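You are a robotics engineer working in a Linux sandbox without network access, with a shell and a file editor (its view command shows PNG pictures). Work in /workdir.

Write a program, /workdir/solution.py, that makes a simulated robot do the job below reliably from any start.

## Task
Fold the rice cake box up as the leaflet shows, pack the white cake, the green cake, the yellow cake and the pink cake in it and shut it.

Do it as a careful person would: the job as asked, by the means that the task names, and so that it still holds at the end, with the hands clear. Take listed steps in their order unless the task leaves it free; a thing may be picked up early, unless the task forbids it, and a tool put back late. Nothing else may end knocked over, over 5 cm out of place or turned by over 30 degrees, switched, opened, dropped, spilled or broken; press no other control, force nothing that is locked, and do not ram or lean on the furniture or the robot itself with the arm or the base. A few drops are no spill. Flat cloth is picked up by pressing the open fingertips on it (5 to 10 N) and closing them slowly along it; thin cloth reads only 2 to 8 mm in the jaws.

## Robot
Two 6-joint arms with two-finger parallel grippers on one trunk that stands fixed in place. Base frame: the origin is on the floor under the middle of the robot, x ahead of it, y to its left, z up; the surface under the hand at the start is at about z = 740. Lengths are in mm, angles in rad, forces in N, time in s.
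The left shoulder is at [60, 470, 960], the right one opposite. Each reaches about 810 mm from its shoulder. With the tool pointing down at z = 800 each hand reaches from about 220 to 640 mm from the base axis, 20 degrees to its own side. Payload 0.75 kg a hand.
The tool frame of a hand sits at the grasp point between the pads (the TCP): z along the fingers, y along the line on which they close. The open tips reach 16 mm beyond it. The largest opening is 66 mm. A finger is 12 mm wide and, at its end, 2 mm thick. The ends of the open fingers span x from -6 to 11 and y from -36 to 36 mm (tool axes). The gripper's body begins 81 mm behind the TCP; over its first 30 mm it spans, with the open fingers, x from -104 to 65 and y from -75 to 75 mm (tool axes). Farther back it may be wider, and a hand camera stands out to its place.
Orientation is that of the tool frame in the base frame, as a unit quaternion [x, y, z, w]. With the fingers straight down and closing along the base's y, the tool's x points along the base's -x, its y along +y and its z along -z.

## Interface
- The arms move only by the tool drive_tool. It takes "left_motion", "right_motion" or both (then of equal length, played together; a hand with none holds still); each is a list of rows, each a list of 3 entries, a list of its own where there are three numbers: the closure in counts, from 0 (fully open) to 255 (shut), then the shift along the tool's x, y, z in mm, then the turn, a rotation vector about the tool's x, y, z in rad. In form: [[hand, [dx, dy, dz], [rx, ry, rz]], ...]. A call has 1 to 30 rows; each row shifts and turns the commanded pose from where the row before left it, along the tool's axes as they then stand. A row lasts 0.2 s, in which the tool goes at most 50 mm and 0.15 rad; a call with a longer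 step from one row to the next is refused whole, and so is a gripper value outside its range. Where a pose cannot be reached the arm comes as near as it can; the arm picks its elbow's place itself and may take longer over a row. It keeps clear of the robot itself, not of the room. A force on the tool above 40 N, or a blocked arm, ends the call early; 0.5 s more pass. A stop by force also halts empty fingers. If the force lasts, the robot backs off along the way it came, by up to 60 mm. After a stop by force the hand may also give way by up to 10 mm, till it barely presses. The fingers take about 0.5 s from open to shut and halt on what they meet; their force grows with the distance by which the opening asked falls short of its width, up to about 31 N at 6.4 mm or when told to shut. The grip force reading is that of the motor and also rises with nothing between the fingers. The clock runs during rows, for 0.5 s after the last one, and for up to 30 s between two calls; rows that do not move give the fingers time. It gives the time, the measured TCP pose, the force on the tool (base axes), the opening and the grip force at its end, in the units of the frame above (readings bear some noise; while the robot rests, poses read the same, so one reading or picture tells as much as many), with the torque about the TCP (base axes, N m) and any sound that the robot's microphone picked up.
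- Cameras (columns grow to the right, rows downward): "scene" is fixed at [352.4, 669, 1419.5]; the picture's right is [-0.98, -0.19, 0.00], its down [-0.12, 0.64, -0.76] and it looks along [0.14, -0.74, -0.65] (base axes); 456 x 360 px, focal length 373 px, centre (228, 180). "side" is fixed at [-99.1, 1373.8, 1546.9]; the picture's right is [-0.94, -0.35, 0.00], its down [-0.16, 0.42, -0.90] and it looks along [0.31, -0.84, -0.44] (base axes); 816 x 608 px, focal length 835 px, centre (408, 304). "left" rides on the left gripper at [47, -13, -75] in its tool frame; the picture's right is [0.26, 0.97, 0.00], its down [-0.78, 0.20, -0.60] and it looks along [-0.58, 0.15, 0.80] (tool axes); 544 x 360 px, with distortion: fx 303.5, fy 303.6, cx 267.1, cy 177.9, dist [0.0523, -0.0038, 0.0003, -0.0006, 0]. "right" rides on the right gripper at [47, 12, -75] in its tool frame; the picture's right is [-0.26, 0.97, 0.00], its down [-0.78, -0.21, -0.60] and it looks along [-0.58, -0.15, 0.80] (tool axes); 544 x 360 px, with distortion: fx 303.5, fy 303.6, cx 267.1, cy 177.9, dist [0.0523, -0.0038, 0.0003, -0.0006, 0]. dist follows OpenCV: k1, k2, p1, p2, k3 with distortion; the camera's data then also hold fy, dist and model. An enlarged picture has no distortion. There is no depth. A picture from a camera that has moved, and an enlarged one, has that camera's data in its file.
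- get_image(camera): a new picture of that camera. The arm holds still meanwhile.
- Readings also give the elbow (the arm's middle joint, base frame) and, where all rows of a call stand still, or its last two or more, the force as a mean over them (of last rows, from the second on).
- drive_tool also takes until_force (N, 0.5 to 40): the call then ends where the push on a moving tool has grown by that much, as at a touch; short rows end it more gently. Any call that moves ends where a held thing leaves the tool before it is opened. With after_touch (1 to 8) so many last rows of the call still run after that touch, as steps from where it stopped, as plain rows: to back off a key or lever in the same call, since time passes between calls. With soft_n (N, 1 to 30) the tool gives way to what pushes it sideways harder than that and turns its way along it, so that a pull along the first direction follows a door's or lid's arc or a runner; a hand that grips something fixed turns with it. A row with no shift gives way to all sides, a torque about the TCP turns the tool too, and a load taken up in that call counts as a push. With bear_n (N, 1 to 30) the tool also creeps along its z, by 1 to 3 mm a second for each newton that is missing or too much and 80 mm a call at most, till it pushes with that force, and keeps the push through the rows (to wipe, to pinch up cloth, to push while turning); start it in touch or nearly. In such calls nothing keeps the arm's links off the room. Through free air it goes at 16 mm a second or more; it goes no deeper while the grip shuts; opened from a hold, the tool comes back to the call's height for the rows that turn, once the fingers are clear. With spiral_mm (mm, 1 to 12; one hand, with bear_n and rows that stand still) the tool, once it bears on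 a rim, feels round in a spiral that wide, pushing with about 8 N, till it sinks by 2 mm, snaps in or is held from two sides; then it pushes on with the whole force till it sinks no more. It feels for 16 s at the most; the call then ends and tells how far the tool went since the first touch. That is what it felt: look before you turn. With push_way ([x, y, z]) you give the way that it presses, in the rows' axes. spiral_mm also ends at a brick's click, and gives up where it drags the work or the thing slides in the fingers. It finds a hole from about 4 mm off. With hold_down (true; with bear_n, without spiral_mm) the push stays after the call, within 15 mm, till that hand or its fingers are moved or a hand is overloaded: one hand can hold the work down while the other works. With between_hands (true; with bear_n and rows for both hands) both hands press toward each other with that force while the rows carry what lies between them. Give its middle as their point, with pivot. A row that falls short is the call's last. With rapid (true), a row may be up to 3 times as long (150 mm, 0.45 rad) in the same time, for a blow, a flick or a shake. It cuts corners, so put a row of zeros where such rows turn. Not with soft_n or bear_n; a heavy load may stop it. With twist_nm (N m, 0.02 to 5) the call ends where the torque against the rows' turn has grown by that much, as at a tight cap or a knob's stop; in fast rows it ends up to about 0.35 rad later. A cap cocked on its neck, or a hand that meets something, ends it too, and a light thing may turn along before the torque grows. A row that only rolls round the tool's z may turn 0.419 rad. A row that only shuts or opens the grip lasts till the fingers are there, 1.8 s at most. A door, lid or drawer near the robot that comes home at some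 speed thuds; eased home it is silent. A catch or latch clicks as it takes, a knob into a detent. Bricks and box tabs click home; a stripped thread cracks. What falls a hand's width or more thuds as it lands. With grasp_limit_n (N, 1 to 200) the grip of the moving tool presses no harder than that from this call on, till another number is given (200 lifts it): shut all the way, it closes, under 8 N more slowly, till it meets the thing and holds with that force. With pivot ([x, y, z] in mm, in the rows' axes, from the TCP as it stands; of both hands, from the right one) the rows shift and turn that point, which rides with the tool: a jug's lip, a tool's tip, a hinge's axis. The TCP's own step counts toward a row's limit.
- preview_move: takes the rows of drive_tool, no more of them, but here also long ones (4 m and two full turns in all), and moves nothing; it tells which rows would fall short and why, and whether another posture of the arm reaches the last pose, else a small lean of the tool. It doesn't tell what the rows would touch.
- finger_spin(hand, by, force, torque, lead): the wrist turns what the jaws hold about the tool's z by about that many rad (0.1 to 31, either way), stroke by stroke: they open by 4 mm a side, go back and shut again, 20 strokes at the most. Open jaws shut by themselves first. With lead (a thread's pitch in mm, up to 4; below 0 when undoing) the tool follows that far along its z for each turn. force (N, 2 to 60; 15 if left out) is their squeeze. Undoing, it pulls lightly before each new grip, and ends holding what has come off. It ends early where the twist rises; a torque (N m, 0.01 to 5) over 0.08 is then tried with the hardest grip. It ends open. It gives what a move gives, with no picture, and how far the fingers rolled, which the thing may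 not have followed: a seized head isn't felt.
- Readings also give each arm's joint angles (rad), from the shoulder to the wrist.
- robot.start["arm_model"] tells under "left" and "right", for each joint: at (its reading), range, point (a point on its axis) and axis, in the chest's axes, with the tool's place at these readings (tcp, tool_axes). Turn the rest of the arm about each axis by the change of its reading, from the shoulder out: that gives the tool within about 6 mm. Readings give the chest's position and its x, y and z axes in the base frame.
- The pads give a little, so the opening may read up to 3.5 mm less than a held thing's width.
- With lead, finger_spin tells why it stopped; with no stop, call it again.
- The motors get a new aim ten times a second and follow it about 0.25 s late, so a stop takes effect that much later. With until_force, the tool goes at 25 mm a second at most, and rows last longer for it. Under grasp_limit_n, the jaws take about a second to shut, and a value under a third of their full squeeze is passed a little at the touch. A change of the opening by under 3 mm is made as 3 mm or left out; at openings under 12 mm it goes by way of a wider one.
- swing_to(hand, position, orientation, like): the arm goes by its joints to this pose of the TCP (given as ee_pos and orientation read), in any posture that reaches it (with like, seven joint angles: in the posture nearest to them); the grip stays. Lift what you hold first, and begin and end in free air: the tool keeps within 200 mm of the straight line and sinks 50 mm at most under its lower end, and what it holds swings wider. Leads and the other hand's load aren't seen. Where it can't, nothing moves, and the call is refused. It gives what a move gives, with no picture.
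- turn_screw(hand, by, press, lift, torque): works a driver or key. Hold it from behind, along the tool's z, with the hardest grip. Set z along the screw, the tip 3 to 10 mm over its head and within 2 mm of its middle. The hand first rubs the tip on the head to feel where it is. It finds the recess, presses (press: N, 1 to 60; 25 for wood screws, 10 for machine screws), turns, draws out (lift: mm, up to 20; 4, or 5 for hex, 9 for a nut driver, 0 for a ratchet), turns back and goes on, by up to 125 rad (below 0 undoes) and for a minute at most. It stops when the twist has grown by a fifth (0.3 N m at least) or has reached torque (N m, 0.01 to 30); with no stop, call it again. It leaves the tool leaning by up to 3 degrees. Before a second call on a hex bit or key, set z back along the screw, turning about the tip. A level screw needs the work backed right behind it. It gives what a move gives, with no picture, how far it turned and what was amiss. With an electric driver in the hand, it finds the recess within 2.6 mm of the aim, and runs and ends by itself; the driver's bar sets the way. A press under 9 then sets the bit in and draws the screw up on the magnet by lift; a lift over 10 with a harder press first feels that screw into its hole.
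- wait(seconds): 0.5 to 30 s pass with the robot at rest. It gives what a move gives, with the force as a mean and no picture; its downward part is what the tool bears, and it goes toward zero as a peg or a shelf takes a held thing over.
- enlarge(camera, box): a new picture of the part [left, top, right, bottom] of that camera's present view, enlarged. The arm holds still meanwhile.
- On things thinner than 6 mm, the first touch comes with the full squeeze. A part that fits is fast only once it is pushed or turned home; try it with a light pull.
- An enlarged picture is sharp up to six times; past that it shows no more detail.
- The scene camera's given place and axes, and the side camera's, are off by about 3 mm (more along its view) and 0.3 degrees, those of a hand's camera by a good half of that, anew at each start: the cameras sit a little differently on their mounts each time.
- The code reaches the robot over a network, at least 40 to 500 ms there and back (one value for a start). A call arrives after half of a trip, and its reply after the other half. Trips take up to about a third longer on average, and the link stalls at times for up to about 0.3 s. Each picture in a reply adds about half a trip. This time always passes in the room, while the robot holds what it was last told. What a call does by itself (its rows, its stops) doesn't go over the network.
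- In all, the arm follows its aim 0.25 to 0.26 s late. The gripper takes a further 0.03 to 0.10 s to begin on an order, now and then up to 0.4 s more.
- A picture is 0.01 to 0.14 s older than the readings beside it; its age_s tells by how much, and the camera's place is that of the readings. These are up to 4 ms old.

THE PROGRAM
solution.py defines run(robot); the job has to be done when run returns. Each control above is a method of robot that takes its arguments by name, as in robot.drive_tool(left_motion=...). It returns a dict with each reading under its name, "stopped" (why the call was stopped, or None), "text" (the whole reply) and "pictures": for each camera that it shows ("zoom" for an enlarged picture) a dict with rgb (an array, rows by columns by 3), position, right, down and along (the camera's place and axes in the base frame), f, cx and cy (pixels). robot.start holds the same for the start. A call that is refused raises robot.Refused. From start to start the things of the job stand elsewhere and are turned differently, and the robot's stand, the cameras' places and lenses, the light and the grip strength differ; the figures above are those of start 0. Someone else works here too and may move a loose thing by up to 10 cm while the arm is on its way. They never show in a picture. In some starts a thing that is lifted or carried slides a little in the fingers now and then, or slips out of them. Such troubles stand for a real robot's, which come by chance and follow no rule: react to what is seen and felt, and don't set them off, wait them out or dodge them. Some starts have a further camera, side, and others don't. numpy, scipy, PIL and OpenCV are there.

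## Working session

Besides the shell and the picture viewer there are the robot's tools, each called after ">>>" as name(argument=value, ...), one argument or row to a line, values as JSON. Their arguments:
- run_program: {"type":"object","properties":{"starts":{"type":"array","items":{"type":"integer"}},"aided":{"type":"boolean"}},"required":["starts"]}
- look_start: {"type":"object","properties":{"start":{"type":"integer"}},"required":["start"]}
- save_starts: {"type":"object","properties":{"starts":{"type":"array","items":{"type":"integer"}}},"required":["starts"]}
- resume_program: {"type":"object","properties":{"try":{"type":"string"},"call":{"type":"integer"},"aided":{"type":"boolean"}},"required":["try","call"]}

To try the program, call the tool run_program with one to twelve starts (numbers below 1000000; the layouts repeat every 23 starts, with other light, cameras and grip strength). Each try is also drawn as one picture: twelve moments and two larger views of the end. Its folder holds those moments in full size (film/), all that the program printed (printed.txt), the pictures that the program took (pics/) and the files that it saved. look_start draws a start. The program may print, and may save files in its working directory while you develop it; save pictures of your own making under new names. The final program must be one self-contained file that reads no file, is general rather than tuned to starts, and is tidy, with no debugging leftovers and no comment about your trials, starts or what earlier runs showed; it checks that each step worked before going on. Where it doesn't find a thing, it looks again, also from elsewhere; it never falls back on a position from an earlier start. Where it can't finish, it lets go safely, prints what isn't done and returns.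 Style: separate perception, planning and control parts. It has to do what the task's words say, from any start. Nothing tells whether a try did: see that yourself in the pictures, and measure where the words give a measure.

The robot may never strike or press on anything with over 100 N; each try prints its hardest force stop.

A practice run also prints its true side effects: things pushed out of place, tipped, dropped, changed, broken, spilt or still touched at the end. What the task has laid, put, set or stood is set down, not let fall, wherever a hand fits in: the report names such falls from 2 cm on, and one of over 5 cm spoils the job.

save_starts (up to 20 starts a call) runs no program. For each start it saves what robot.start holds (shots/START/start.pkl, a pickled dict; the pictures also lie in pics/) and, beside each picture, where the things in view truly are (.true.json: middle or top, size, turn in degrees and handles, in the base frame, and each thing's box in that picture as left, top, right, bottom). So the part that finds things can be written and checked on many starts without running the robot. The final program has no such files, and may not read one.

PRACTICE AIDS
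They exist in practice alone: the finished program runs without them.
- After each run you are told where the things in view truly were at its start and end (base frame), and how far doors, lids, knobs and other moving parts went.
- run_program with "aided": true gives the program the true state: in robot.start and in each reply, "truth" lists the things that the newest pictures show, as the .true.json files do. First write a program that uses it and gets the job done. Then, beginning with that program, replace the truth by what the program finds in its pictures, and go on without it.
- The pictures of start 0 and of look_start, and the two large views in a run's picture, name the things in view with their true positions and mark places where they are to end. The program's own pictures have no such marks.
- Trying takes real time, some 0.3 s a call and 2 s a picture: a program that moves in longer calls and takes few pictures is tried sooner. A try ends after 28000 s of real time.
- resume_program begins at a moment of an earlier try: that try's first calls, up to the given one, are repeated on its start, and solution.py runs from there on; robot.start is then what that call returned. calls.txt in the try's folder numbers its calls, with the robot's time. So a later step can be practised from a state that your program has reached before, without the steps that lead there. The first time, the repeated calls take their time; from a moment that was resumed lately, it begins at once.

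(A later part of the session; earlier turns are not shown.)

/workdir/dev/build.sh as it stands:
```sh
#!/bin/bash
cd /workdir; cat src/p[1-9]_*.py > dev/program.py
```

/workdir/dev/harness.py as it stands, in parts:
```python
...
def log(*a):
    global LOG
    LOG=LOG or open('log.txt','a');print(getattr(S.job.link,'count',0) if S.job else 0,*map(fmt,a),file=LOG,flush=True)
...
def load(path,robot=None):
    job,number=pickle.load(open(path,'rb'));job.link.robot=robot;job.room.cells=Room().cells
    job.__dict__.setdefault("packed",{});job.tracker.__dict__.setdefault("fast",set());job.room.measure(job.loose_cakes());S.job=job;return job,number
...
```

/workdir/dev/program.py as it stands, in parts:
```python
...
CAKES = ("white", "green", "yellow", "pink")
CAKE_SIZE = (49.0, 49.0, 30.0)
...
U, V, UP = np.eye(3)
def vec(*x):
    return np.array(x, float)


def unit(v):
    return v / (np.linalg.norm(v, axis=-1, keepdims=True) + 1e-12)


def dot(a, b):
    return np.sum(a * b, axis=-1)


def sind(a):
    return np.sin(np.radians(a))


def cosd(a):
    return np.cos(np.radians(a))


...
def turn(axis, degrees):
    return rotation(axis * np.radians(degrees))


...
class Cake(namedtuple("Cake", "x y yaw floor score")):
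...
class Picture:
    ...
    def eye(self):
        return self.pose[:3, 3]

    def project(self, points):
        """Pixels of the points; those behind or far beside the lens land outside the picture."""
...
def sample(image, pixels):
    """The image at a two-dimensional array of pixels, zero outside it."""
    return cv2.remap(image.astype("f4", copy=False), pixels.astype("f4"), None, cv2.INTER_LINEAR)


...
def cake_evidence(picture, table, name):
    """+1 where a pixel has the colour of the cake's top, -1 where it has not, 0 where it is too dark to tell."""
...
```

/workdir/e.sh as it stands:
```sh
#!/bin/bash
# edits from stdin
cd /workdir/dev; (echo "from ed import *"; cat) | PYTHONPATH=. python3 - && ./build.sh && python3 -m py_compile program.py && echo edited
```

>>> run_program(
  starts=[93,94,96,97,100,102,104,107],
  aided=true,
)

```text
start 93: the program ran to its end; ended at 271 s after 100 calls; force stops 0; side effects: cake berry was dropped, not set down; pink cake was let fall 6 cm into its place; picture: runs/094_start93/film.png
truly, at the start (base frame, mm): rice cake box middle [379.0, 185.0, 741.0], turned -81.0 degrees; white cake middle [490.0, -224.0, 767.0], turned 96.0 degrees; rice cake box inside top [380.0, 185.0, 743.0], turned -81.0 degrees; green cake middle [477.0, -129.0, 767.0], turned 104.0 degrees; yellow cake middle [395.0, -237.0, 767.0], turned 92.0 degrees; pink cake middle [381.0, -142.0, 767.0], turned 100.0 degrees; rice cake box right front ear middle [290.0, 59.0, 741.0], turned to -0.0 degrees (shut 90.0, open 0.0); rice cake box right side middle [396.0, 75.0, 741.0], turned to 0.0 degrees (shut 90.0, open 0.0); rice cake box front wall middle [274.0, 169.0, 741.0], turned to -0.0 degrees (shut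 90.0, open 0.0); cake board middle [436.0, -183.0, 746.0], turned 98.0 degrees; rice cake box wall top middle [246.0, 164.0, 741.0], turned to -0.0 degrees (shut 90.0, open 0.0); rice cake box inner wall middle [219.0, 160.0, 741.0], turned to -0.0 degrees (shut 90.0, open 0.0); rice cake box right back ear middle [500.0, 92.0, 741.0], turned to 0.0 degrees (shut 90.0, open 0.0); rice cake box back wall middle [484.0, 202.0, 741.0], turned to -0.0 degrees (shut 90.0, open 0.0); rice cake box left front ear middle [255.0, 278.0, 741.0], turned to -0.0 degrees (shut 90.0, open 0.0); rice cake box left side middle [362.0, 295.0, 741.0], turned to 0.0 degrees (shut 90.0, open 0.0)
truly, at the end (base frame, mm): rice cake box middle [379.0, 185.0, 741.0], turned -81.0 degrees; white cake middle [490.0, -224.0, 767.0], turned 96.0 degrees; rice cake box inside top [380.0, 185.0, 743.0], turned -81.0 degrees; green cake middle [396.0, -254.0, 797.0], turned 84.0 degrees; yellow cake middle [395.0, -237.0, 767.0], turned 92.0 degrees; pink cake middle [380.0, -117.0, 767.0], turned 93.0 degrees; cake board middle [436.0, -183.0, 746.0], turned 98.0 degrees; rice cake box left side middle [362.0, 295.0, 741.0], turned to 0.0 degrees (shut 90.0, open 0.0); rice cake box left front ear middle [255.0, 278.0, 741.0], turned to -0.0 degrees (shut 90.0, open 0.0); rice cake box left back ear middle [466.0, 311.0, 741.0], turned to 0.0 degrees (shut 90.0, open 0.0); rice cake box front wall middle [274.0, 169.0, 741.0], turned to -0.0 degrees (shut 90.0, open 0.0); rice cake box wall top middle [246.0, 164.0, 741.0], turned to -0.0 degrees (shut 90.0, open 0.0); rice cake box right side middle [396.0, 75.0, 741.0], turned to 0.0 degrees (shut 90.0, open 0.0); rice cake box inner wall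 middle [219.0, 160.0, 741.0], turned to -0.0 degrees (shut 90.0, open 0.0); rice cake box back wall middle [484.0, 202.0, 741.0], turned to -0.0 degrees (shut 90.0, open 0.0); rice cake box right front ear middle [290.0, 59.0, 741.0], turned to -0.0 degrees (shut 90.0, open 0.0)
truly, parts that move: rice cake box right front ear turns from 90 (shut) to 0 (open) degrees: -0 at the start, -0 to -0 on the way, -0 at the end; rice cake box right side turns from 90 (shut) to 0 (open) degrees: 0 at the start, 0 to 0 on the way, 0 at the end; rice cake box front wall turns from 90 (shut) to 0 (open) degrees: -0 at the start, -0 to -0 on the way, -0 at the end; rice cake box wall top turns from 90 (shut) to 0 (open) degrees: -0 at the start, -0 to -0 on the way, -0 at the end; rice cake box inner wall turns from 90 (shut) to 0 (open) degrees: -0 at the start, -0 to -0 on the way, -0 at the end; rice cake box right back ear turns from 90 (shut) to 0 (open) degrees: 0 at the start, 0 to 0 on the way, 0 at the end; rice cake box back wall turns from 90 (shut) to 0 (open) degrees: -0 at the start, -0 to -0 on the way, -0 at the end; rice cake box left front ear turns from 90 (shut) to 0 (open) degrees: -0 at the start, -0 to -0 on the way, -0 at the end

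start 94: the program ran to its end; ended at 291 s after 102 calls; force stops 0; side effects: cake mugwort was dropped, not set down; cake pumpkin was dropped, not set down; green cake was let fall 4 cm into its place; yellow cake was let fall 5 cm into its place; picture: runs/094_start94/film.png
truly, at the start (base frame, mm): rice cake box middle [321.0, 239.0, 741.0], turned -89.0 degrees; white cake middle [445.0, -125.0, 767.0], turned 112.0 degrees; rice cake box inside top [323.0, 239.0, 743.0], turned -89.0 degrees; green cake middle [406.0, -37.0, 767.0], turned 120.0 degrees; yellow cake middle [357.0, -164.0, 767.0], turned 108.0 degrees; pink cake middle [318.0, -76.0, 767.0], turned 116.0 degrees; rice cake box left back ear middle [424.0, 352.0, 741.0], turned to 0.0 degrees (shut 90.0, open 0.0); rice cake box back wall middle [427.0, 241.0, 741.0], turned to -0.0 degrees (shut 90.0, open 0.0); rice cake box left side middle [318.0, 350.0, 741.0], turned to 0.0 degrees (shut 90.0, open 0.0); rice cake box left lid wing middle [529.0, 345.0, 741.0], turned to 0.0 degrees (shut 90.0, open 0.0); rice cake box lid middle [528.0, 244.0, 741.0], turned to 0.0 degrees (shut 90.0, open 0.0); rice cake box right back ear middle [429.0, 130.0, 741.0], turned to 0.0 degrees (shut 90.0, open 0.0); rice cake box right side middle [324.0, 127.0, 741.0], turned to 0.0 degrees (shut 90.0, open 0.0); rice cake box front wall middle [215.0, 236.0, 741.0], turned to -0.0 degrees (shut 90.0, open 0.0); rice cake box right lid wing middle [534.0, 143.0, 741.0], turned to 0.0 degrees (shut 90.0, open 0.0); rice cake box left front ear middle [211.0, 347.0, 741.0], turned to -0.0 degrees (shut 90.0, open 0.0)
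truly, at the end (base frame, mm): rice cake box middle [321.0, 239.0, 741.0], turned -89.0 degrees; white cake middle [445.0, -125.0, 767.0], turned 112.0 degrees; rice cake box inside top [323.0, 239.0, 743.0], turned -89.0 degrees; green cake middle [449.0, -249.0, 755.0], turned -73.0 degrees; yellow cake middle [363.0, -141.0, 767.0], turned 69.0 degrees; pink cake middle [318.0, -76.0, 767.0], turned 116.0 degrees; cake board middle [381.0, -100.0, 746.0], turned 114.0 degrees; rice cake box left side middle [318.0, 350.0, 741.0], turned to 0.0 degrees (shut 90.0, open 0.0); rice cake box left front ear middle [211.0, 347.0, 741.0], turned to -0.0 degrees (shut 90.0, open 0.0); rice cake box left back ear middle [424.0, 352.0, 741.0], turned to 0.0 degrees (shut 90.0, open 0.0); rice cake box front wall middle [215.0, 236.0, 741.0], turned to -0.0 degrees (shut 90.0, open 0.0); rice cake box back wall middle [427.0, 241.0, 741.0], turned to -0.0 degrees (shut 90.0, open 0.0); rice cake box wall top middle [187.0, 235.0, 741.0], turned to -0.0 degrees (shut 90.0, open 0.0); rice cake box inner wall middle [159.0, 235.0, 741.0], turned to 0.0 degrees (shut 90.0, open 0.0); rice cake box left lid wing middle [529.0, 345.0, 741.0], turned to 0.0 degrees (shut 90.0, open 0.0); rice cake box right side middle [324.0, 127.0, 741.0], turned to 0.0 degrees (shut 90.0, open 0.0)
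truly, parts that move: rice cake box left back ear turns from 90 (shut) to 0 (open) degrees: 0 at the start, 0 to 0 on the way, 0 at the end; rice cake box back wall turns from 90 (shut) to 0 (open) degrees: -0 at the start, -0 to -0 on the way, -0 at the end; rice cake box left side turns from 90 (shut) to 0 (open) degrees: 0 at the start, 0 to 0 on the way, 0 at the end; rice cake box left lid wing turns from 90 (shut) to 0 (open) degrees: 0 at the start, 0 to 0 on the way, 0 at the end; rice cake box lid turns from 90 (shut) to 0 (open) degrees: 0 at the start, 0 to 0 on the way, 0 at the end; rice cake box right back ear turns from 90 (shut) to 0 (open) degrees: 0 at the start, 0 to 0 on the way, 0 at the end; rice cake box right side turns from 90 (shut) to 0 (open) degrees: 0 at the start, 0 to 0 on the way, 0 at the end; rice cake box front wall turns from 90 (shut) to 0 (open) degrees: -0 at the start, -0 to -0 on the way, -0 at the end

start 96: the program ran to its end; ended at 280 s after 103 calls; force stops 0; side effects: cake mugwort was dropped, not set down; white cake was let fall 4 cm into its place; green cake was let fall 6 cm into its place; picture: runs/094_start96/film.png
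truly, at the start (base frame, mm): rice cake box middle [440.0, 220.0, 741.0], turned -33.0 degrees; white cake middle [457.0, -176.0, 767.0], turned 87.0 degrees; rice cake box inside top [441.0, 222.0, 743.0], turned -33.0 degrees; green cake middle [458.0, -80.0, 767.0], turned 95.0 degrees; yellow cake middle [361.0, -175.0, 767.0], turned 83.0 degrees; pink cake middle [362.0, -79.0, 767.0], turned 91.0 degrees; rice cake box front wall middle [382.0, 131.0, 741.0], turned to -0.0 degrees (shut 90.0, open 0.0); rice cake box left front ear middle [288.0, 191.0, 741.0], turned to -0.0 degrees (shut 90.0, open 0.0); rice cake box wall top middle [367.0, 108.0, 741.0], turned to -0.0 degrees (shut 90.0, open 0.0); rice cake box left side middle [347.0, 281.0, 741.0], turned to 0.0 degrees (shut 90.0, open 0.0); rice cake box inner wall middle [352.0, 85.0, 741.0], turned to -0.0 degrees (shut 90.0, open 0.0); rice cake box right front ear middle [475.0, 70.0, 741.0], turned to -0.0 degrees (shut 90.0, open 0.0); rice cake box right side middle [533.0, 160.0, 741.0], turned to 0.0 degrees (shut 90.0, open 0.0); rice cake box back wall middle [498.0, 310.0, 741.0], turned to -0.0 degrees (shut 90.0, open 0.0); rice cake box left back ear middle [405.0, 369.0, 741.0], turned to 0.0 degrees (shut 90.0, open 0.0); rice cake box right back ear middle [591.0, 249.0, 741.0], turned to 0.0 degrees (shut 90.0, open 0.0)
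truly, at the end (base frame, mm): 
truly, parts that move: rice cake box front wall turns from 90 (shut) to 0 (open) degrees: -0 at the start, -0 to -0 on the way, -0 at the end; rice cake box left front ear turns from 90 (shut) to 0 (open) degrees: -0 at the start, -0 to -0 on the way, -0 at the end; rice cake box wall top turns from 90 (shut) to 0 (open) degrees: -0 at the start, -0 to -0 on the way, -0 at the end; rice cake box left side turns from 90 (shut) to 0 (open) degrees: 0 at the start, 0 to 0 on the way, 0 at the end; rice cake box inner wall turns from 90 (shut) to 0 (open) degrees: -0 at the start, -0 to -0 on the way, -0 at the end; rice cake box right front ear turns from 90 (shut) to 0 (open) degrees: -0 at the start, -0 to -0 on the way, -0 at the end; rice cake box right side turns from 90 (shut) to 0 (open) degrees: 0 at the start, 0 to 0 on the way, 0 at the end; rice cake box back wall turns from 90 (shut) to 0 (open) degrees: -0 at the start, -0 to -0 on the way, -0 at the end

start 97: the program ran to its end; ended at 245 s after 94 calls; force stops 0; side effects: cake plain was dropped, not set down; white cake was let fall 6 cm into its place; pink cake was let fall 3 cm into its place; picture: runs/094_start97/film.png
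truly, at the start (base frame, mm): rice cake box middle [356.0, 286.0, 741.0], turned -67.0 degrees; white cake middle [457.0, -85.0, 767.0], turned -157.0 degrees; rice cake box inside top [358.0, 287.0, 743.0], turned -67.0 degrees; green cake middle [369.0, -125.0, 767.0], turned -149.0 degrees; yellow cake middle [497.0, -173.0, 767.0], turned -161.0 degrees; pink cake middle [409.0, -212.0, 767.0], turned -153.0 degrees; cake board middle [433.0, -149.0, 746.0], turned -155.0 degrees; rice cake box right front ear middle [300.0, 142.0, 741.0], turned to -0.0 degrees (shut 90.0, open 0.0); rice cake box right side middle [399.0, 184.0, 741.0], turned to 0.0 degrees (shut 90.0, open 0.0); rice cake box front wall middle [258.0, 245.0, 741.0], turned to -0.0 degrees (shut 90.0, open 0.0); rice cake box wall top middle [232.0, 234.0, 741.0], turned to -0.0 degrees (shut 90.0, open 0.0); rice cake box inner wall middle [207.0, 224.0, 741.0], turned to 0.0 degrees (shut 90.0, open 0.0); rice cake box right back ear middle [497.0, 225.0, 741.0], turned to 0.0 degrees (shut 90.0, open 0.0); rice cake box back wall middle [454.0, 328.0, 741.0], turned to -0.0 degrees (shut 90.0, open 0.0); rice cake box left front ear middle [214.0, 347.0, 741.0], turned to -0.0 degrees (shut 90.0, open 0.0); rice cake box left side middle [313.0, 389.0, 741.0], turned to 0.0 degrees (shut 90.0, open 0.0)
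truly, at the end (base frame, mm): rice cake box middle [356.0, 286.0, 741.0], turned -67.0 degrees; white cake middle [449.0, -72.0, 767.0], turned -161.0 degrees; rice cake box inside top [358.0, 287.0, 743.0], turned -67.0 degrees; green cake middle [369.0, -125.0, 767.0], turned -149.0 degrees; yellow cake middle [496.0, -173.0, 767.0], turned -161.0 degrees; pink cake middle [488.0, -173.0, 797.0], turned -143.0 degrees; cake board middle [433.0, -149.0, 746.0], turned -155.0 degrees; rice cake box left side middle [313.0, 389.0, 741.0], turned to 0.0 degrees (shut 90.0, open 0.0); rice cake box left back ear middle [410.0, 430.0, 741.0], turned to 0.0 degrees (shut 90.0, open 0.0); rice cake box left front ear middle [214.0, 347.0, 741.0], turned to -0.0 degrees (shut 90.0, open 0.0); rice cake box back wall middle [454.0, 328.0, 741.0], turned to -0.0 degrees (shut 90.0, open 0.0); rice cake box front wall middle [258.0, 245.0, 741.0], turned to -0.0 degrees (shut 90.0, open 0.0); rice cake box wall top middle [232.0, 234.0, 741.0], turned to -0.0 degrees (shut 90.0, open 0.0); rice cake box left lid wing middle [511.0, 461.0, 741.0], turned to 0.0 degrees (shut 90.0, open 0.0); rice cake box inner wall middle [207.0, 224.0, 741.0], turned to 0.0 degrees (shut 90.0, open 0.0); rice cake box right side middle [399.0, 184.0, 741.0], turned to 0.0 degrees (shut 90.0, open 0.0)
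truly, parts that move: rice cake box right front ear turns from 90 (shut) to 0 (open) degrees: -0 at the start, -0 to -0 on the way, -0 at the end; rice cake box right side turns from 90 (shut) to 0 (open) degrees: 0 at the start, 0 to 0 on the way, 0 at the end; rice cake box front wall turns from 90 (shut) to 0 (open) degrees: -0 at the start, -0 to -0 on the way, -0 at the end; rice cake box wall top turns from 90 (shut) to 0 (open) degrees: -0 at the start, -0 to -0 on the way, -0 at the end; rice cake box inner wall turns from 90 (shut) to 0 (open) degrees: 0 at the start, 0 to 0 on the way, 0 at the end; rice cake box right back ear turns from 90 (shut) to 0 (open) degrees: 0 at the start, 0 to 0 on the way, 0 at the end; rice cake box back wall turns from 90 (shut) to 0 (open) degrees: -0 at the start, -0 to -0 on the way, -0 at the end; rice cake box left front ear turns from 90 (shut) to 0 (open) degrees: -0 at the start, -0 to -0 on the way, -0 at the end

start 100: the program ran to its end; ended at 288 s after 102 calls; force stops 0; side effects: cake mugwort was dropped, not set down; cake berry was dropped, not set down; green cake was let fall 8 cm into its place; pink cake was let fall 7 cm into its place; picture: runs/094_start100/film.png
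truly, at the start (base frame, mm): rice cake box middle [327.0, 133.0, 741.0], turned -112.0 degrees; white cake middle [409.0, -184.0, 767.0], turned 163.0 degrees; rice cake box inside top [328.0, 132.0, 743.0], turned -112.0 degrees; green cake middle [316.0, -160.0, 767.0], turned 171.0 degrees; yellow cake middle [385.0, -277.0, 767.0], turned 159.0 degrees; pink cake middle [292.0, -253.0, 767.0], turned 167.0 degrees; cake board middle [351.0, -219.0, 746.0], turned 165.0 degrees; rice cake box right side middle [285.0, 30.0, 741.0], turned to 0.0 degrees (shut 90.0, open 0.0); rice cake box right back ear middle [383.0, -10.0, 741.0], turned to 0.0 degrees (shut 90.0, open 0.0); rice cake box back wall middle [425.0, 93.0, 741.0], turned to -0.0 degrees (shut 90.0, open 0.0); rice cake box right front ear middle [185.0, 71.0, 741.0], turned to -0.0 degrees (shut 90.0, open 0.0); rice cake box right lid wing middle [484.0, -40.0, 741.0], turned to 0.0 degrees (shut 90.0, open 0.0); rice cake box front wall middle [228.0, 173.0, 741.0], turned to -0.0 degrees (shut 90.0, open 0.0); rice cake box lid middle [519.0, 55.0, 741.0], turned to 0.0 degrees (shut 90.0, open 0.0); rice cake box left side middle [369.0, 236.0, 741.0], turned to 0.0 degrees (shut 90.0, open 0.0); rice cake box left back ear middle [466.0, 196.0, 741.0], turned to 0.0 degrees (shut 90.0, open 0.0)
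truly, at the end (base frame, mm): rice cake box middle [327.0, 133.0, 742.0], turned -112.0 degrees; white cake middle [409.0, -177.0, 767.0], turned 165.0 degrees; rice cake box inside top [328.0, 132.0, 743.0], turned -112.0 degrees; green cake middle [453.0, -72.0, 757.0], turned -167.0 degrees; yellow cake middle [384.0, -278.0, 767.0], turned 159.0 degrees; pink cake middle [501.0, -277.0, 755.0], turned 169.0 degrees; cake board middle [351.0, -219.0, 746.0], turned 165.0 degrees; rice cake box left front ear middle [269.0, 276.0, 741.0], turned to 0.0 degrees (shut 90.0, open 0.0); rice cake box left side middle [369.0, 236.0, 741.0], turned to 0.0 degrees (shut 90.0, open 0.0); rice cake box right lid wing middle [484.0, -40.0, 741.0], turned to -0.0 degrees (shut 90.0, open 0.0); rice cake box front wall middle [228.0, 173.0, 742.0], turned to -0.0 degrees (shut 90.0, open 0.0); rice cake box wall top middle [202.0, 183.0, 742.0], turned to -0.0 degrees (shut 90.0, open 0.0); rice cake box inner wall middle [177.0, 194.0, 742.0], turned to 0.0 degrees (shut 90.0, open 0.0); rice cake box left back ear middle [466.0, 196.0, 741.0], turned to 0.0 degrees (shut 90.0, open 0.0); rice cake box right back ear middle [383.0, -10.0, 742.0], turned to 0.0 degrees (shut 90.0, open 0.0); rice cake box lid flap middle [608.0, 19.0, 742.0], turned to -0.0 degrees (shut 90.0, open 0.0)
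truly, parts that move: rice cake box right side turns from 90 (shut) to 0 (open) degrees: 0 at the start, 0 to 0 on the way, -0 at the end; rice cake box right back ear turns from 90 (shut) to 0 (open) degrees: 0 at the start, 0 to 0 on the way, 0 at the end; rice cake box back wall turns from 90 (shut) to 0 (open) degrees: -0 at the start, -0 to -0 on the way, 0 at the end; rice cake box right front ear turns from 90 (shut) to 0 (open) degrees: -0 at the start, -0 to -0 on the way, -0 at the end; rice cake box right lid wing turns from 90 (shut) to 0 (open) degrees: 0 at the start, 0 to 0 on the way, -0 at the end; rice cake box front wall turns from 90 (shut) to 0 (open) degrees: -0 at the start, -0 to -0 on the way, -0 at the end; rice cake box lid turns from 90 (shut) to 0 (open) degrees: 0 at the start, 0 to 0 on the way, 0 at the end; rice cake box left side turns from 90 (shut) to 0 (open) degrees: 0 at the start, 0 to 0 on the way, 0 at the end

start 102: the program ran to its end; ended at 237 s after 93 calls; force stops 0; side effects: cake mugwort was dropped, not set down; green cake was let fall 7 cm into its place; picture: runs/094_start102/film.png
truly, at the start (base frame, mm): rice cake box middle [405.0, 295.0, 741.0], turned -65.0 degrees; white cake middle [529.0, -86.0, 767.0], turned 143.0 degrees; rice cake box inside top [406.0, 296.0, 743.0], turned -65.0 degrees; green cake middle [451.0, -30.0, 767.0], turned 151.0 degrees; yellow cake middle [474.0, -164.0, 767.0], turned 139.0 degrees; pink cake middle [396.0, -109.0, 767.0], turned 147.0 degrees; rice cake box right side middle [452.0, 194.0, 741.0], turned to 0.0 degrees (shut 90.0, open 0.0); rice cake box front wall middle [308.0, 250.0, 741.0], turned to -0.0 degrees (shut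 90.0, open 0.0); rice cake box right front ear middle [354.0, 149.0, 741.0], turned to -0.0 degrees (shut 90.0, open 0.0); rice cake box wall top middle [283.0, 238.0, 741.0], turned to -0.0 degrees (shut 90.0, open 0.0); rice cake box back wall middle [501.0, 340.0, 741.0], turned to -0.0 degrees (shut 90.0, open 0.0); rice cake box inner wall middle [258.0, 227.0, 741.0], turned to 0.0 degrees (shut 90.0, open 0.0); rice cake box right back ear middle [547.0, 239.0, 741.0], turned to 0.0 degrees (shut 90.0, open 0.0); rice cake box left side middle [358.0, 396.0, 741.0], turned to 0.0 degrees (shut 90.0, open 0.0); cake board middle [462.0, -97.0, 746.0], turned 145.0 degrees; rice cake box left front ear middle [260.0, 350.0, 741.0], turned to -0.0 degrees (shut 90.0, open 0.0)
truly, at the end (base frame, mm): rice cake box middle [405.0, 295.0, 741.0], turned -65.0 degrees; white cake middle [524.0, -121.0, 776.0], turned 131.0 degrees; rice cake box inside top [406.0, 296.0, 743.0], turned -65.0 degrees; green cake middle [330.0, -189.0, 755.0], turned 151.0 degrees; yellow cake middle [474.0, -164.0, 767.0], turned 139.0 degrees; pink cake middle [396.0, -109.0, 767.0], turned 147.0 degrees; cake board middle [462.0, -97.0, 746.0], turned 145.0 degrees; rice cake box left side middle [358.0, 396.0, 741.0], turned to 0.0 degrees (shut 90.0, open 0.0); rice cake box left front ear middle [260.0, 350.0, 741.0], turned to -0.0 degrees (shut 90.0, open 0.0); rice cake box left back ear middle [453.0, 440.0, 741.0], turned to 0.0 degrees (shut 90.0, open 0.0); rice cake box front wall middle [308.0, 250.0, 741.0], turned to -0.0 degrees (shut 90.0, open 0.0); rice cake box wall top middle [283.0, 238.0, 741.0], turned to -0.0 degrees (shut 90.0, open 0.0); rice cake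 box back wall middle [501.0, 340.0, 741.0], turned to -0.0 degrees (shut 90.0, open 0.0); rice cake box inner wall middle [258.0, 227.0, 741.0], turned to 0.0 degrees (shut 90.0, open 0.0); rice cake box left lid wing middle [553.0, 476.0, 741.0], turned to 0.0 degrees (shut 90.0, open 0.0); rice cake box right side middle [452.0, 194.0, 741.0], turned to 0.0 degrees (shut 90.0, open 0.0)
truly, parts that move: rice cake box right side turns from 90 (shut) to 0 (open) degrees: 0 at the start, 0 to 0 on the way, 0 at the end; rice cake box front wall turns from 90 (shut) to 0 (open) degrees: -0 at the start, -0 to -0 on the way, -0 at the end; rice cake box right front ear turns from 90 (shut) to 0 (open) degrees: -0 at the start, -0 to -0 on the way, -0 at the end; rice cake box wall top turns from 90 (shut) to 0 (open) degrees: -0 at the start, -0 to -0 on the way, -0 at the end; rice cake box back wall turns from 90 (shut) to 0 (open) degrees: -0 at the start, -0 to -0 on the way, -0 at the end; rice cake box inner wall turns from 90 (shut) to 0 (open) degrees: 0 at the start, 0 to 0 on the way, 0 at the end; rice cake box right back ear turns from 90 (shut) to 0 (open) degrees: 0 at the start, 0 to 0 on the way, 0 at the end; rice cake box left side turns from 90 (shut) to 0 (open) degrees: 0 at the start, 0 to 0 on the way, 0 at the end

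start 104: the program ran to its end; ended at 297 s after 109 calls; force stops 0; side effects: cake plain was dropped, not set down; cake berry was dropped, not set down; white cake was let fall 6 cm into its place; pink cake was let fall 6 cm into its place; picture: runs/094_start104/film.png
truly, at the start (base frame, mm): rice cake box middle [446.0, 266.0, 741.0], turned -16.0 degrees; white cake middle [464.0, -113.0, 767.0], turned 93.0 degrees; rice cake box inside top [447.0, 268.0, 743.0], turned -16.0 degrees; green cake middle [455.0, -18.0, 767.0], turned 101.0 degrees; yellow cake middle [368.0, -122.0, 767.0], turned 89.0 degrees; pink cake middle [360.0, -26.0, 767.0], turned 97.0 degrees; cake board middle [412.0, -70.0, 746.0], turned 95.0 degrees; rice cake box left side middle [339.0, 296.0, 741.0], turned to 0.0 degrees (shut 90.0, open 0.0); rice cake box back wall middle [475.0, 369.0, 741.0], turned to -0.0 degrees (shut 90.0, open 0.0); rice cake box front wall middle [418.0, 164.0, 741.0], turned to -0.0 degrees (shut 90.0, open 0.0); rice cake box right side middle [553.0, 236.0, 741.0], turned to 0.0 degrees (shut 90.0, open 0.0); rice cake box wall top middle [410.0, 137.0, 741.0], turned to -0.0 degrees (shut 90.0, open 0.0); rice cake box left back ear middle [368.0, 398.0, 741.0], turned to 0.0 degrees (shut 90.0, open 0.0); rice cake box left front ear middle [311.0, 193.0, 741.0], turned to -0.0 degrees (shut 90.0, open 0.0); rice cake box inner wall middle [403.0, 111.0, 741.0], turned to -0.0 degrees (shut 90.0, open 0.0); rice cake box right back ear middle [582.0, 338.0, 741.0], turned to 0.0 degrees (shut 90.0, open 0.0)
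truly, at the end (base frame, mm): rice cake box middle [446.0, 266.0, 741.0], turned -16.0 degrees; white cake middle [466.0, -93.0, 767.0], turned 78.0 degrees; rice cake box inside top [447.0, 268.0, 743.0], turned -16.0 degrees; green cake middle [455.0, -18.0, 767.0], turned 101.0 degrees; yellow cake middle [368.0, -122.0, 767.0], turned 89.0 degrees; pink cake middle [244.0, -63.0, 755.0], turned 61.0 degrees; cake board middle [412.0, -70.0, 746.0], turned 95.0 degrees; rice cake box left back ear middle [368.0, 398.0, 741.0], turned to 0.0 degrees (shut 90.0, open 0.0); rice cake box left side middle [339.0, 296.0, 741.0], turned to 0.0 degrees (shut 90.0, open 0.0); rice cake box left lid wing middle [406.0, 496.0, 741.0], turned to 0.0 degrees (shut 90.0, open 0.0); rice cake box back wall middle [475.0, 369.0, 741.0], turned to -0.0 degrees (shut 90.0, open 0.0); rice cake box lid middle [502.0, 466.0, 741.0], turned to 0.0 degrees (shut 90.0, open 0.0); rice cake box inner wall middle [403.0, 111.0, 741.0], turned to -0.0 degrees (shut 90.0, open 0.0); rice cake box right front ear middle [524.0, 133.0, 741.0], turned to -0.0 degrees (shut 90.0, open 0.0); rice cake box left front ear middle [311.0, 193.0, 741.0], turned to -0.0 degrees (shut 90.0, open 0.0); rice cake box wall top middle [410.0, 137.0, 741.0], turned to -0.0 degrees (shut 90.0, open 0.0)
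truly, parts that move: rice cake box left side turns from 90 (shut) to 0 (open) degrees: 0 at the start, 0 to 0 on the way, 0 at the end; rice cake box back wall turns from 90 (shut) to 0 (open) degrees: -0 at the start, -0 to -0 on the way, -0 at the end; rice cake box front wall turns from 90 (shut) to 0 (open) degrees: -0 at the start, -0 to -0 on the way, -0 at the end; rice cake box right side turns from 90 (shut) to 0 (open) degrees: 0 at the start, 0 to 0 on the way, 0 at the end; rice cake box wall top turns from 90 (shut) to 0 (open) degrees: -0 at the start, -0 to -0 on the way, -0 at the end; rice cake box left back ear turns from 90 (shut) to 0 (open) degrees: 0 at the start, 0 to 0 on the way, 0 at the end; rice cake box left front ear turns from 90 (shut) to 0 (open) degrees: -0 at the start, -0 to -0 on the way, -0 at the end; rice cake box inner wall turns from 90 (shut) to 0 (open) degrees: -0 at the start, -0 to -0 on the way, -0 at the end

start 107: the program ran to its end; ended at 243 s after 79 calls; force stops 0; side effects: cake plain was dropped, not set down; white cake was let fall 7 cm into its place; picture: runs/094_start107/film.png
truly, at the start (base frame, mm): rice cake box middle [270.0, 175.0, 741.0], turned -70.0 degrees; white cake middle [340.0, -183.0, 767.0], turned -19.0 degrees; rice cake box inside top [272.0, 175.0, 743.0], turned -70.0 degrees; green cake middle [432.0, -212.0, 767.0], turned -11.0 degrees; yellow cake middle [369.0, -92.0, 767.0], turned -23.0 degrees; pink cake middle [461.0, -120.0, 767.0], turned -15.0 degrees; cake board middle [401.0, -152.0, 746.0], turned -17.0 degrees; rice cake box right side middle [308.0, 70.0, 741.0], turned to 0.0 degrees (shut 90.0, open 0.0); rice cake box right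 back ear middle [407.0, 106.0, 741.0], turned to 0.0 degrees (shut 90.0, open 0.0); rice cake box back wall middle [370.0, 211.0, 741.0], turned to -0.0 degrees (shut 90.0, open 0.0); rice cake box right front ear middle [207.0, 34.0, 741.0], turned to -0.0 degrees (shut 90.0, open 0.0); rice cake box front wall middle [170.0, 139.0, 741.0], turned to -0.0 degrees (shut 90.0, open 0.0); rice cake box right lid wing middle [502.0, 151.0, 741.0], turned to 0.0 degrees (shut 90.0, open 0.0); rice cake box lid middle [465.0, 245.0, 741.0], turned to 0.0 degrees (shut 90.0, open 0.0); rice cake box wall top middle [144.0, 129.0, 741.0], turned to -0.0 degrees (shut 90.0, open 0.0); rice cake box left side middle [232.0, 279.0, 741.0], turned to 0.0 degrees (shut 90.0, open 0.0)
truly, at the end (base frame, mm): rice cake box middle [270.0, 175.0, 741.0], turned -70.0 degrees; white cake middle [456.0, -338.0, 755.0], turned 9.0 degrees; rice cake box inside top [272.0, 175.0, 743.0], turned -70.0 degrees; green cake middle [432.0, -212.0, 767.0], turned -11.0 degrees; yellow cake middle [369.0, -92.0, 767.0], turned -23.0 degrees; pink cake middle [435.0, -104.0, 767.0], turned -17.0 degrees; rice cake box left back ear middle [332.0, 315.0, 741.0], turned to 0.0 degrees (shut 90.0, open 0.0); rice cake box left side middle [232.0, 279.0, 741.0], turned to 0.0 degrees (shut 90.0, open 0.0); rice cake box left lid wing middle [434.0, 341.0, 741.0], turned to 0.0 degrees (shut 90.0, open 0.0); rice cake box back wall middle [370.0, 211.0, 741.0], turned to -0.0 degrees (shut 90.0, open 0.0); rice cake box lid middle [465.0, 245.0, 741.0], turned to 0.0 degrees (shut 90.0, open 0.0); rice cake box left front ear middle [131.0, 243.0, 741.0], turned to -0.0 degrees (shut 90.0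, open 0.0); rice cake box front wall middle [170.0, 139.0, 741.0], turned to -0.0 degrees (shut 90.0, open 0.0); rice cake box lid flap middle [556.0, 278.0, 741.0], turned to 0.0 degrees (shut 90.0, open 0.0); rice cake box wall top middle [144.0, 129.0, 741.0], turned to -0.0 degrees (shut 90.0, open 0.0); rice cake box right back ear middle [407.0, 106.0, 741.0], turned to 0.0 degrees (shut 90.0, open 0.0)
truly, parts that move: rice cake box right side turns from 90 (shut) to 0 (open) degrees: 0 at the start, 0 to 0 on the way, 0 at the end; rice cake box right back ear turns from 90 (shut) to 0 (open) degrees: 0 at the start, 0 to 0 on the way, 0 at the end; rice cake box back wall turns from 90 (shut) to 0 (open) degrees: -0 at the start, -0 to -0 on the way, -0 at the end; rice cake box right front ear turns from 90 (shut) to 0 (open) degrees: -0 at the start, -0 to -0 on the way, -0 at the end; rice cake box front wall turns from 90 (shut) to 0 (open) degrees: -0 at the start, -0 to -0 on the way, -0 at the end; rice cake box right lid wing turns from 90 (shut) to 0 (open) degrees: 0 at the start, 0 to 0 on the way, 0 at the end; rice cake box lid turns from 90 (shut) to 0 (open) degrees: 0 at the start, 0 to 0 on the way, 0 at the end; rice cake box wall top turns from 90 (shut) to 0 (open) degrees: -0 at the start, -0 to -0 on the way, -0 at the end
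```

```bash
cd /workdir; grep -h "^[0-9]* sample" runs/094_*/log.txt | cut -d' ' -f3- | tr '\n' ';'; cat > dev/t_cake.py <<'E'
from harness import *
import sys
def samples(pattern):
    for f in sorted(glob.glob(f'/workdir/runs/{pattern}/sample_*.pkl')):
        views,truth,frames=pickle.load(open(f,'rb'));tag=f.split('_')[-1][:-4]
        name=next(l.split()[3] for l in open(os.path.dirname(f)+'/log.txt') if l.split()[1:3]==['sample',tag])
        yield f.split('/')[-2][9:]+tag,name,views,truth,frames
def crop(p,c,im=None,r=55):
    px=p.project(c);s=p.focal[0]/np.linalg.norm(c-p.eye)*r/60
    return cv2.warpAffine(p.rgb if im is None else im,np.array([[s,0,px[0]-60*s],[0,s,px[1]-60*s]]),(120,120),flags=cv2.WARP_INVERSE_MAP|cv2.INTER_LINEAR)
if __name__=='__main__':
    tiles=[np.vstack([crop(p,vec(*t[n]['centre'])) for p,_ in v[:3]]) for _,n,v,t,_ in samples('094*')]
    cv2.imwrite('/tmp/m.png',np.hstack(tiles[:13])[...,::-1])
E
cd dev; python3 t_cake.py
```

```text
a green [453.0, -72.0, 757.0] 3;c pink [501.0, -277.0, 755.0] 0;a green [330.0, -189.0, 755.0] 0;c white [524.0, -121.0, 776.0] 90;a pink [244.0, -63.0, 755.0] 180;c white [466.0, -93.0, 767.0] 0;c white [456.0, -338.0, 755.0] 180;a green [396.0, -254.0, 797.0] 0;c pink [380.0, -117.0, 767.0] 0;a green [449.0, -249.0, 755.0] 180;c yellow [363.0, -141.0, 767.0] 0;a white [416.0, -184.0, 782.0] 29;c green [458.0, -80.0, 767.0] 0;a pink [488.0, -173.0, 797.0] 0;c white [449.0, -72.0, 767.0] 0;
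```

View /tmp/m.png

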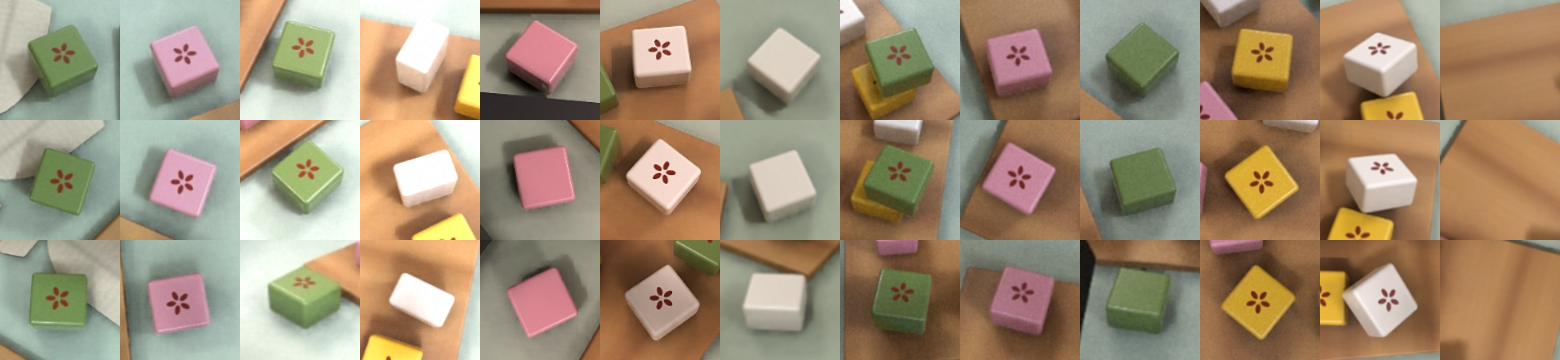

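```bash
cd /workdir; ./e.sh <<'E'
sub(p2,'''class Cake(namedtuple("Cake", "x y yaw floor score")):
    @property
    def frame(self):
        return frame(turn(UP, self.yaw), (self.x, self.y, self.floor))
''','''class Cake(namedtuple("Cake", "x y yaw floor score lean", defaults=(None,))):
    """A cake. If it does not lie as it should, lean is how it is turned about its middle."""

    @property
    def frame(self):
        return frame(turn(UP, self.yaw), (self.x, self.y, self.floor))

    @property
    def middle(self):
        return vec(self.x, self.y, self.floor + CAKE_SIZE[2] / 2)
''')
sub(p2,'''class Room:
''','''def cake_surface():
    """Points spread evenly over a cake's faces, and the faces' normals."""
    half, points, normals = vec(*CAKE_SIZE) / 2 - 0.7, [], []
    for axis, side in itertools.product(range(3), (-1, 1)):
        ticks = [h * (np.arange(count) * 2 + 1 - count) / count for h, count in zip(half, (6, 6, 4))]
        ticks[axis] = [side * half[axis]]
        points += itertools.product(*ticks)
        normals += [side * np.eye(3)[axis]] * (len(points) - len(normals))
    return np.array(points), np.array(normals)


def fit_cake(views, name, near, spreads=(25, 25, 20, 2, 2, 2), count=1500):
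    """The cake in any pose, by a swarm of poses that closes in on the one which covers most of its colour.

    Other cakes may hide it, and upright faces may lack its colour.
    """
    points, normals = cake_surface()
    maps = []
    for picture, table in views:
        own, *others = (cake_evidence(picture, table, cake) for cake in sorted(CAKES, key=lambda cake: cake != name))
        blur = 2 * picture.focal[0] / np.linalg.norm(near.middle - picture.eye)
        maps.append(cv2.GaussianBlur(np.dstack([own > 0, (own < 0) & (np.max(others, axis=0) < 1)]).astype("f4"), (0, 0), blur))

    def scores(middles, R):
        at, out, total = points @ R.transpose(0, 2, 1) + middles[:, None], normals @ R.transpose(0, 2, 1), 0
        for (picture, _), evidence in zip(views, maps):
            shown, lacking = np.moveaxis(sample(evidence, picture.project(at)), 2, 0)
            facing = np.maximum(dot(out, unit(picture.eye - middles)[:, None]), 0)
            total = total + (facing * (shown - lacking * np.clip(0.3 + out[..., 2], 0.3, 1))).sum(axis=1)
        return total / 36 / len(views)

    random = np.random.default_rng(0)
    middles, R = near.middle[None], near.frame[None, :3, :3] @ (np.eye(3) if near.lean is None else near.lean)
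    for share in 0.8 ** np.arange(18):
        parents = random.integers(len(R), size=count)
        steps = random.normal(size=(count, 6)) * spreads * share * random.uniform(0, 1, (count, 1))
        middles = np.vstack([middles, middles[parents] + steps[:, :3]])
        R = np.vstack([R, Rotation.from_rotvec(steps[:, 3:]).as_matrix() @ R[parents]])
        score = scores(middles, R)
        best = np.argsort(-score)[:int(150 * share) + 5]
        middles, R = middles[best], R[best]
    return Cake(*middles[0, :2], 0.0, middles[0, 2] - CAKE_SIZE[2] / 2, score.max(), R[0])


def flower_up(views, cake):
    """The cake turned over if need be, so that its top is the one of its large faces that bears the flower."""
    def facing(picture, side):
        return side * cake.lean[:, 2] @ unit(picture.eye - cake.middle)

    def redness(picture, side, radii):
        rings = [(r * cosd(a), r * sind(a), side * CAKE_SIZE[2] / 2) for r in radii for a in range(0, 360, 10)]
        return sample(picture.colour[..., 0], picture.project(rings @ cake.lean.T + cake.middle)[None]).mean()

    looks = sorted(((facing(picture, side), side, redness(picture, side, (3, 5, 7, 9)) - redness(picture, side, (15, 17)))
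                    for picture, _ in views for side in (1, -1)), reverse=True)[:2]
    side = np.sign(sum(facing ** 2 * side * np.clip(contrast - 0.06, -0.06, 0.1) for facing, side, contrast in looks))
    return cake._replace(lean=cake.lean * vec(1, side or 1, side or 1))


class Room:
''')
E
cat > dev/t_cake2.py <<'E'
from t_cake import *
def draw(p,cake):
    im=np.ascontiguousarray(p.rgb).copy();c=np.array(list(itertools.product((-.5,.5),repeat=3)))*CAKE_SIZE;px=p.project(c@cake.lean.T+cake.middle)
    for i,j in itertools.combinations(range(8),2):
        if (c[i]!=c[j]).sum()==1: cv2.line(im,tuple((px[i]*16).astype(int)),tuple((px[j]*16).astype(int)),(0,0,255) if c[i,2]>0 and c[j,2]>0 else (0,0,0),1,cv2.LINE_AA,4)
    return im
rng=np.random.default_rng(1);tiles=[];out=[]
for tag,n,v,t,frames in samples(sys.argv[1]):
    c=vec(*t[n]['centre']);near=Cake(*(c[:2]+rng.uniform(-15,15,2)),0,762,0)
    v=v[:int(sys.argv[2])];t0=time.process_time();f=flower_up(v,fit_cake(v,n,near))
    out.append(f"{tag} {n} {(f.middle-c).round().astype(int)} t{np.degrees(np.arccos(f.lean[2,2])):.0f}/{t[n]['tilt']} s{f.score:.2f}")
    tiles.append(np.vstack([crop(p,c,draw(p,f)) for p,_ in v[:3]]))
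print('; '.join(out),f'{time.process_time()-t0:.1f}s');cv2.imwrite('/tmp/m.png',np.hstack(tiles[:13])[...,::-1])
E
cd dev; python3 t_cake2.py '094*' 5 & sleep 1; python3 t_cake2.py '094*' 3; wait
```

```text
edited
100a green [-1 -1 -5] t125/3 s0.95; 100c pink [-1 -6 -8] t143/0 s0.98; 102a green [ 3 -3  3] t0/0 s0.99; 102c white [ 89 -36 -29] t100/90 s1.22; 104a pink [  5   0 -10] t153/180 s1.16; 104c white [ 4  0 -2] t0/0 s0.74; 107c white [-3 -1 -2] t178/180 s1.00; 93a green [ 2  3 -5] t11/0 s0.86; 93c pink [ 1  3 -4] t5/0 s0.93; 94a green [-1 -1 -1] t172/180 s1.17; 94c yellow [  1  -1 -11] t147/0 s1.11; 96a white [  7  -2 -15] t78/29 s0.69; 96c green [-97   0 -13] t105/0 s-0.04; 97a pink [ 4 -1 -8] t112/0 s0.86; 97c white [ 4 -2  0] t11/0 s0.74 1.5s
100a green [ 0 -1 -2] t17/3 s0.78; 100c pink [ 0 -4 -5] t124/0 s0.70; 102a green [ 3 -3  1] t2/0 s0.88; 102c white [ 48 -51  82] t90/90 s0.62; 104a pink [ 4  0 -2] t169/180 s1.04; 104c white [ 7  0 -5] t90/0 s0.55; 107c white [-3 -1 -1] t180/180 s0.80; 93a green [ 1  2 -3] t5/0 s0.80; 93c pink [ 1  2 -1] t3/0 s0.77; 94a green [-2 -1  1] t175/180 s1.01; 94c yellow [-1 -1 -5] t26/0 s0.81; 96a white [ 3 -4 -3] t68/29 s0.49; 96c green [-95  -1  -1] t90/0 s-0.09; 97a pink [ 3 -2  1] t3/0 s0.76; 97c white [ 3 -3  0] t4/0 s0.53 2.1s
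```

```bash
cd /workdir/dev; cat > t_cake3.py <<'E'
from t_cake import *
tiles=[]
for tag,n,v,t,frames in samples(sys.argv[1]):
    c=vec(*t[n]['centre']);col=[]
    for p,table in v[:4]:
        e=cake_evidence(p,table,n);im=p.rgb.copy();im[e>0]=(im[e>0]*.4+vec(0,0,153)).astype('u1');col.append(crop(p,c,im))
    tiles.append(np.vstack(col))
cv2.imwrite('/tmp/m.png',np.hstack(tiles[:12])[...,::-1])
E
python3 t_cake3.py '094*'
```

```text
(no output)
```

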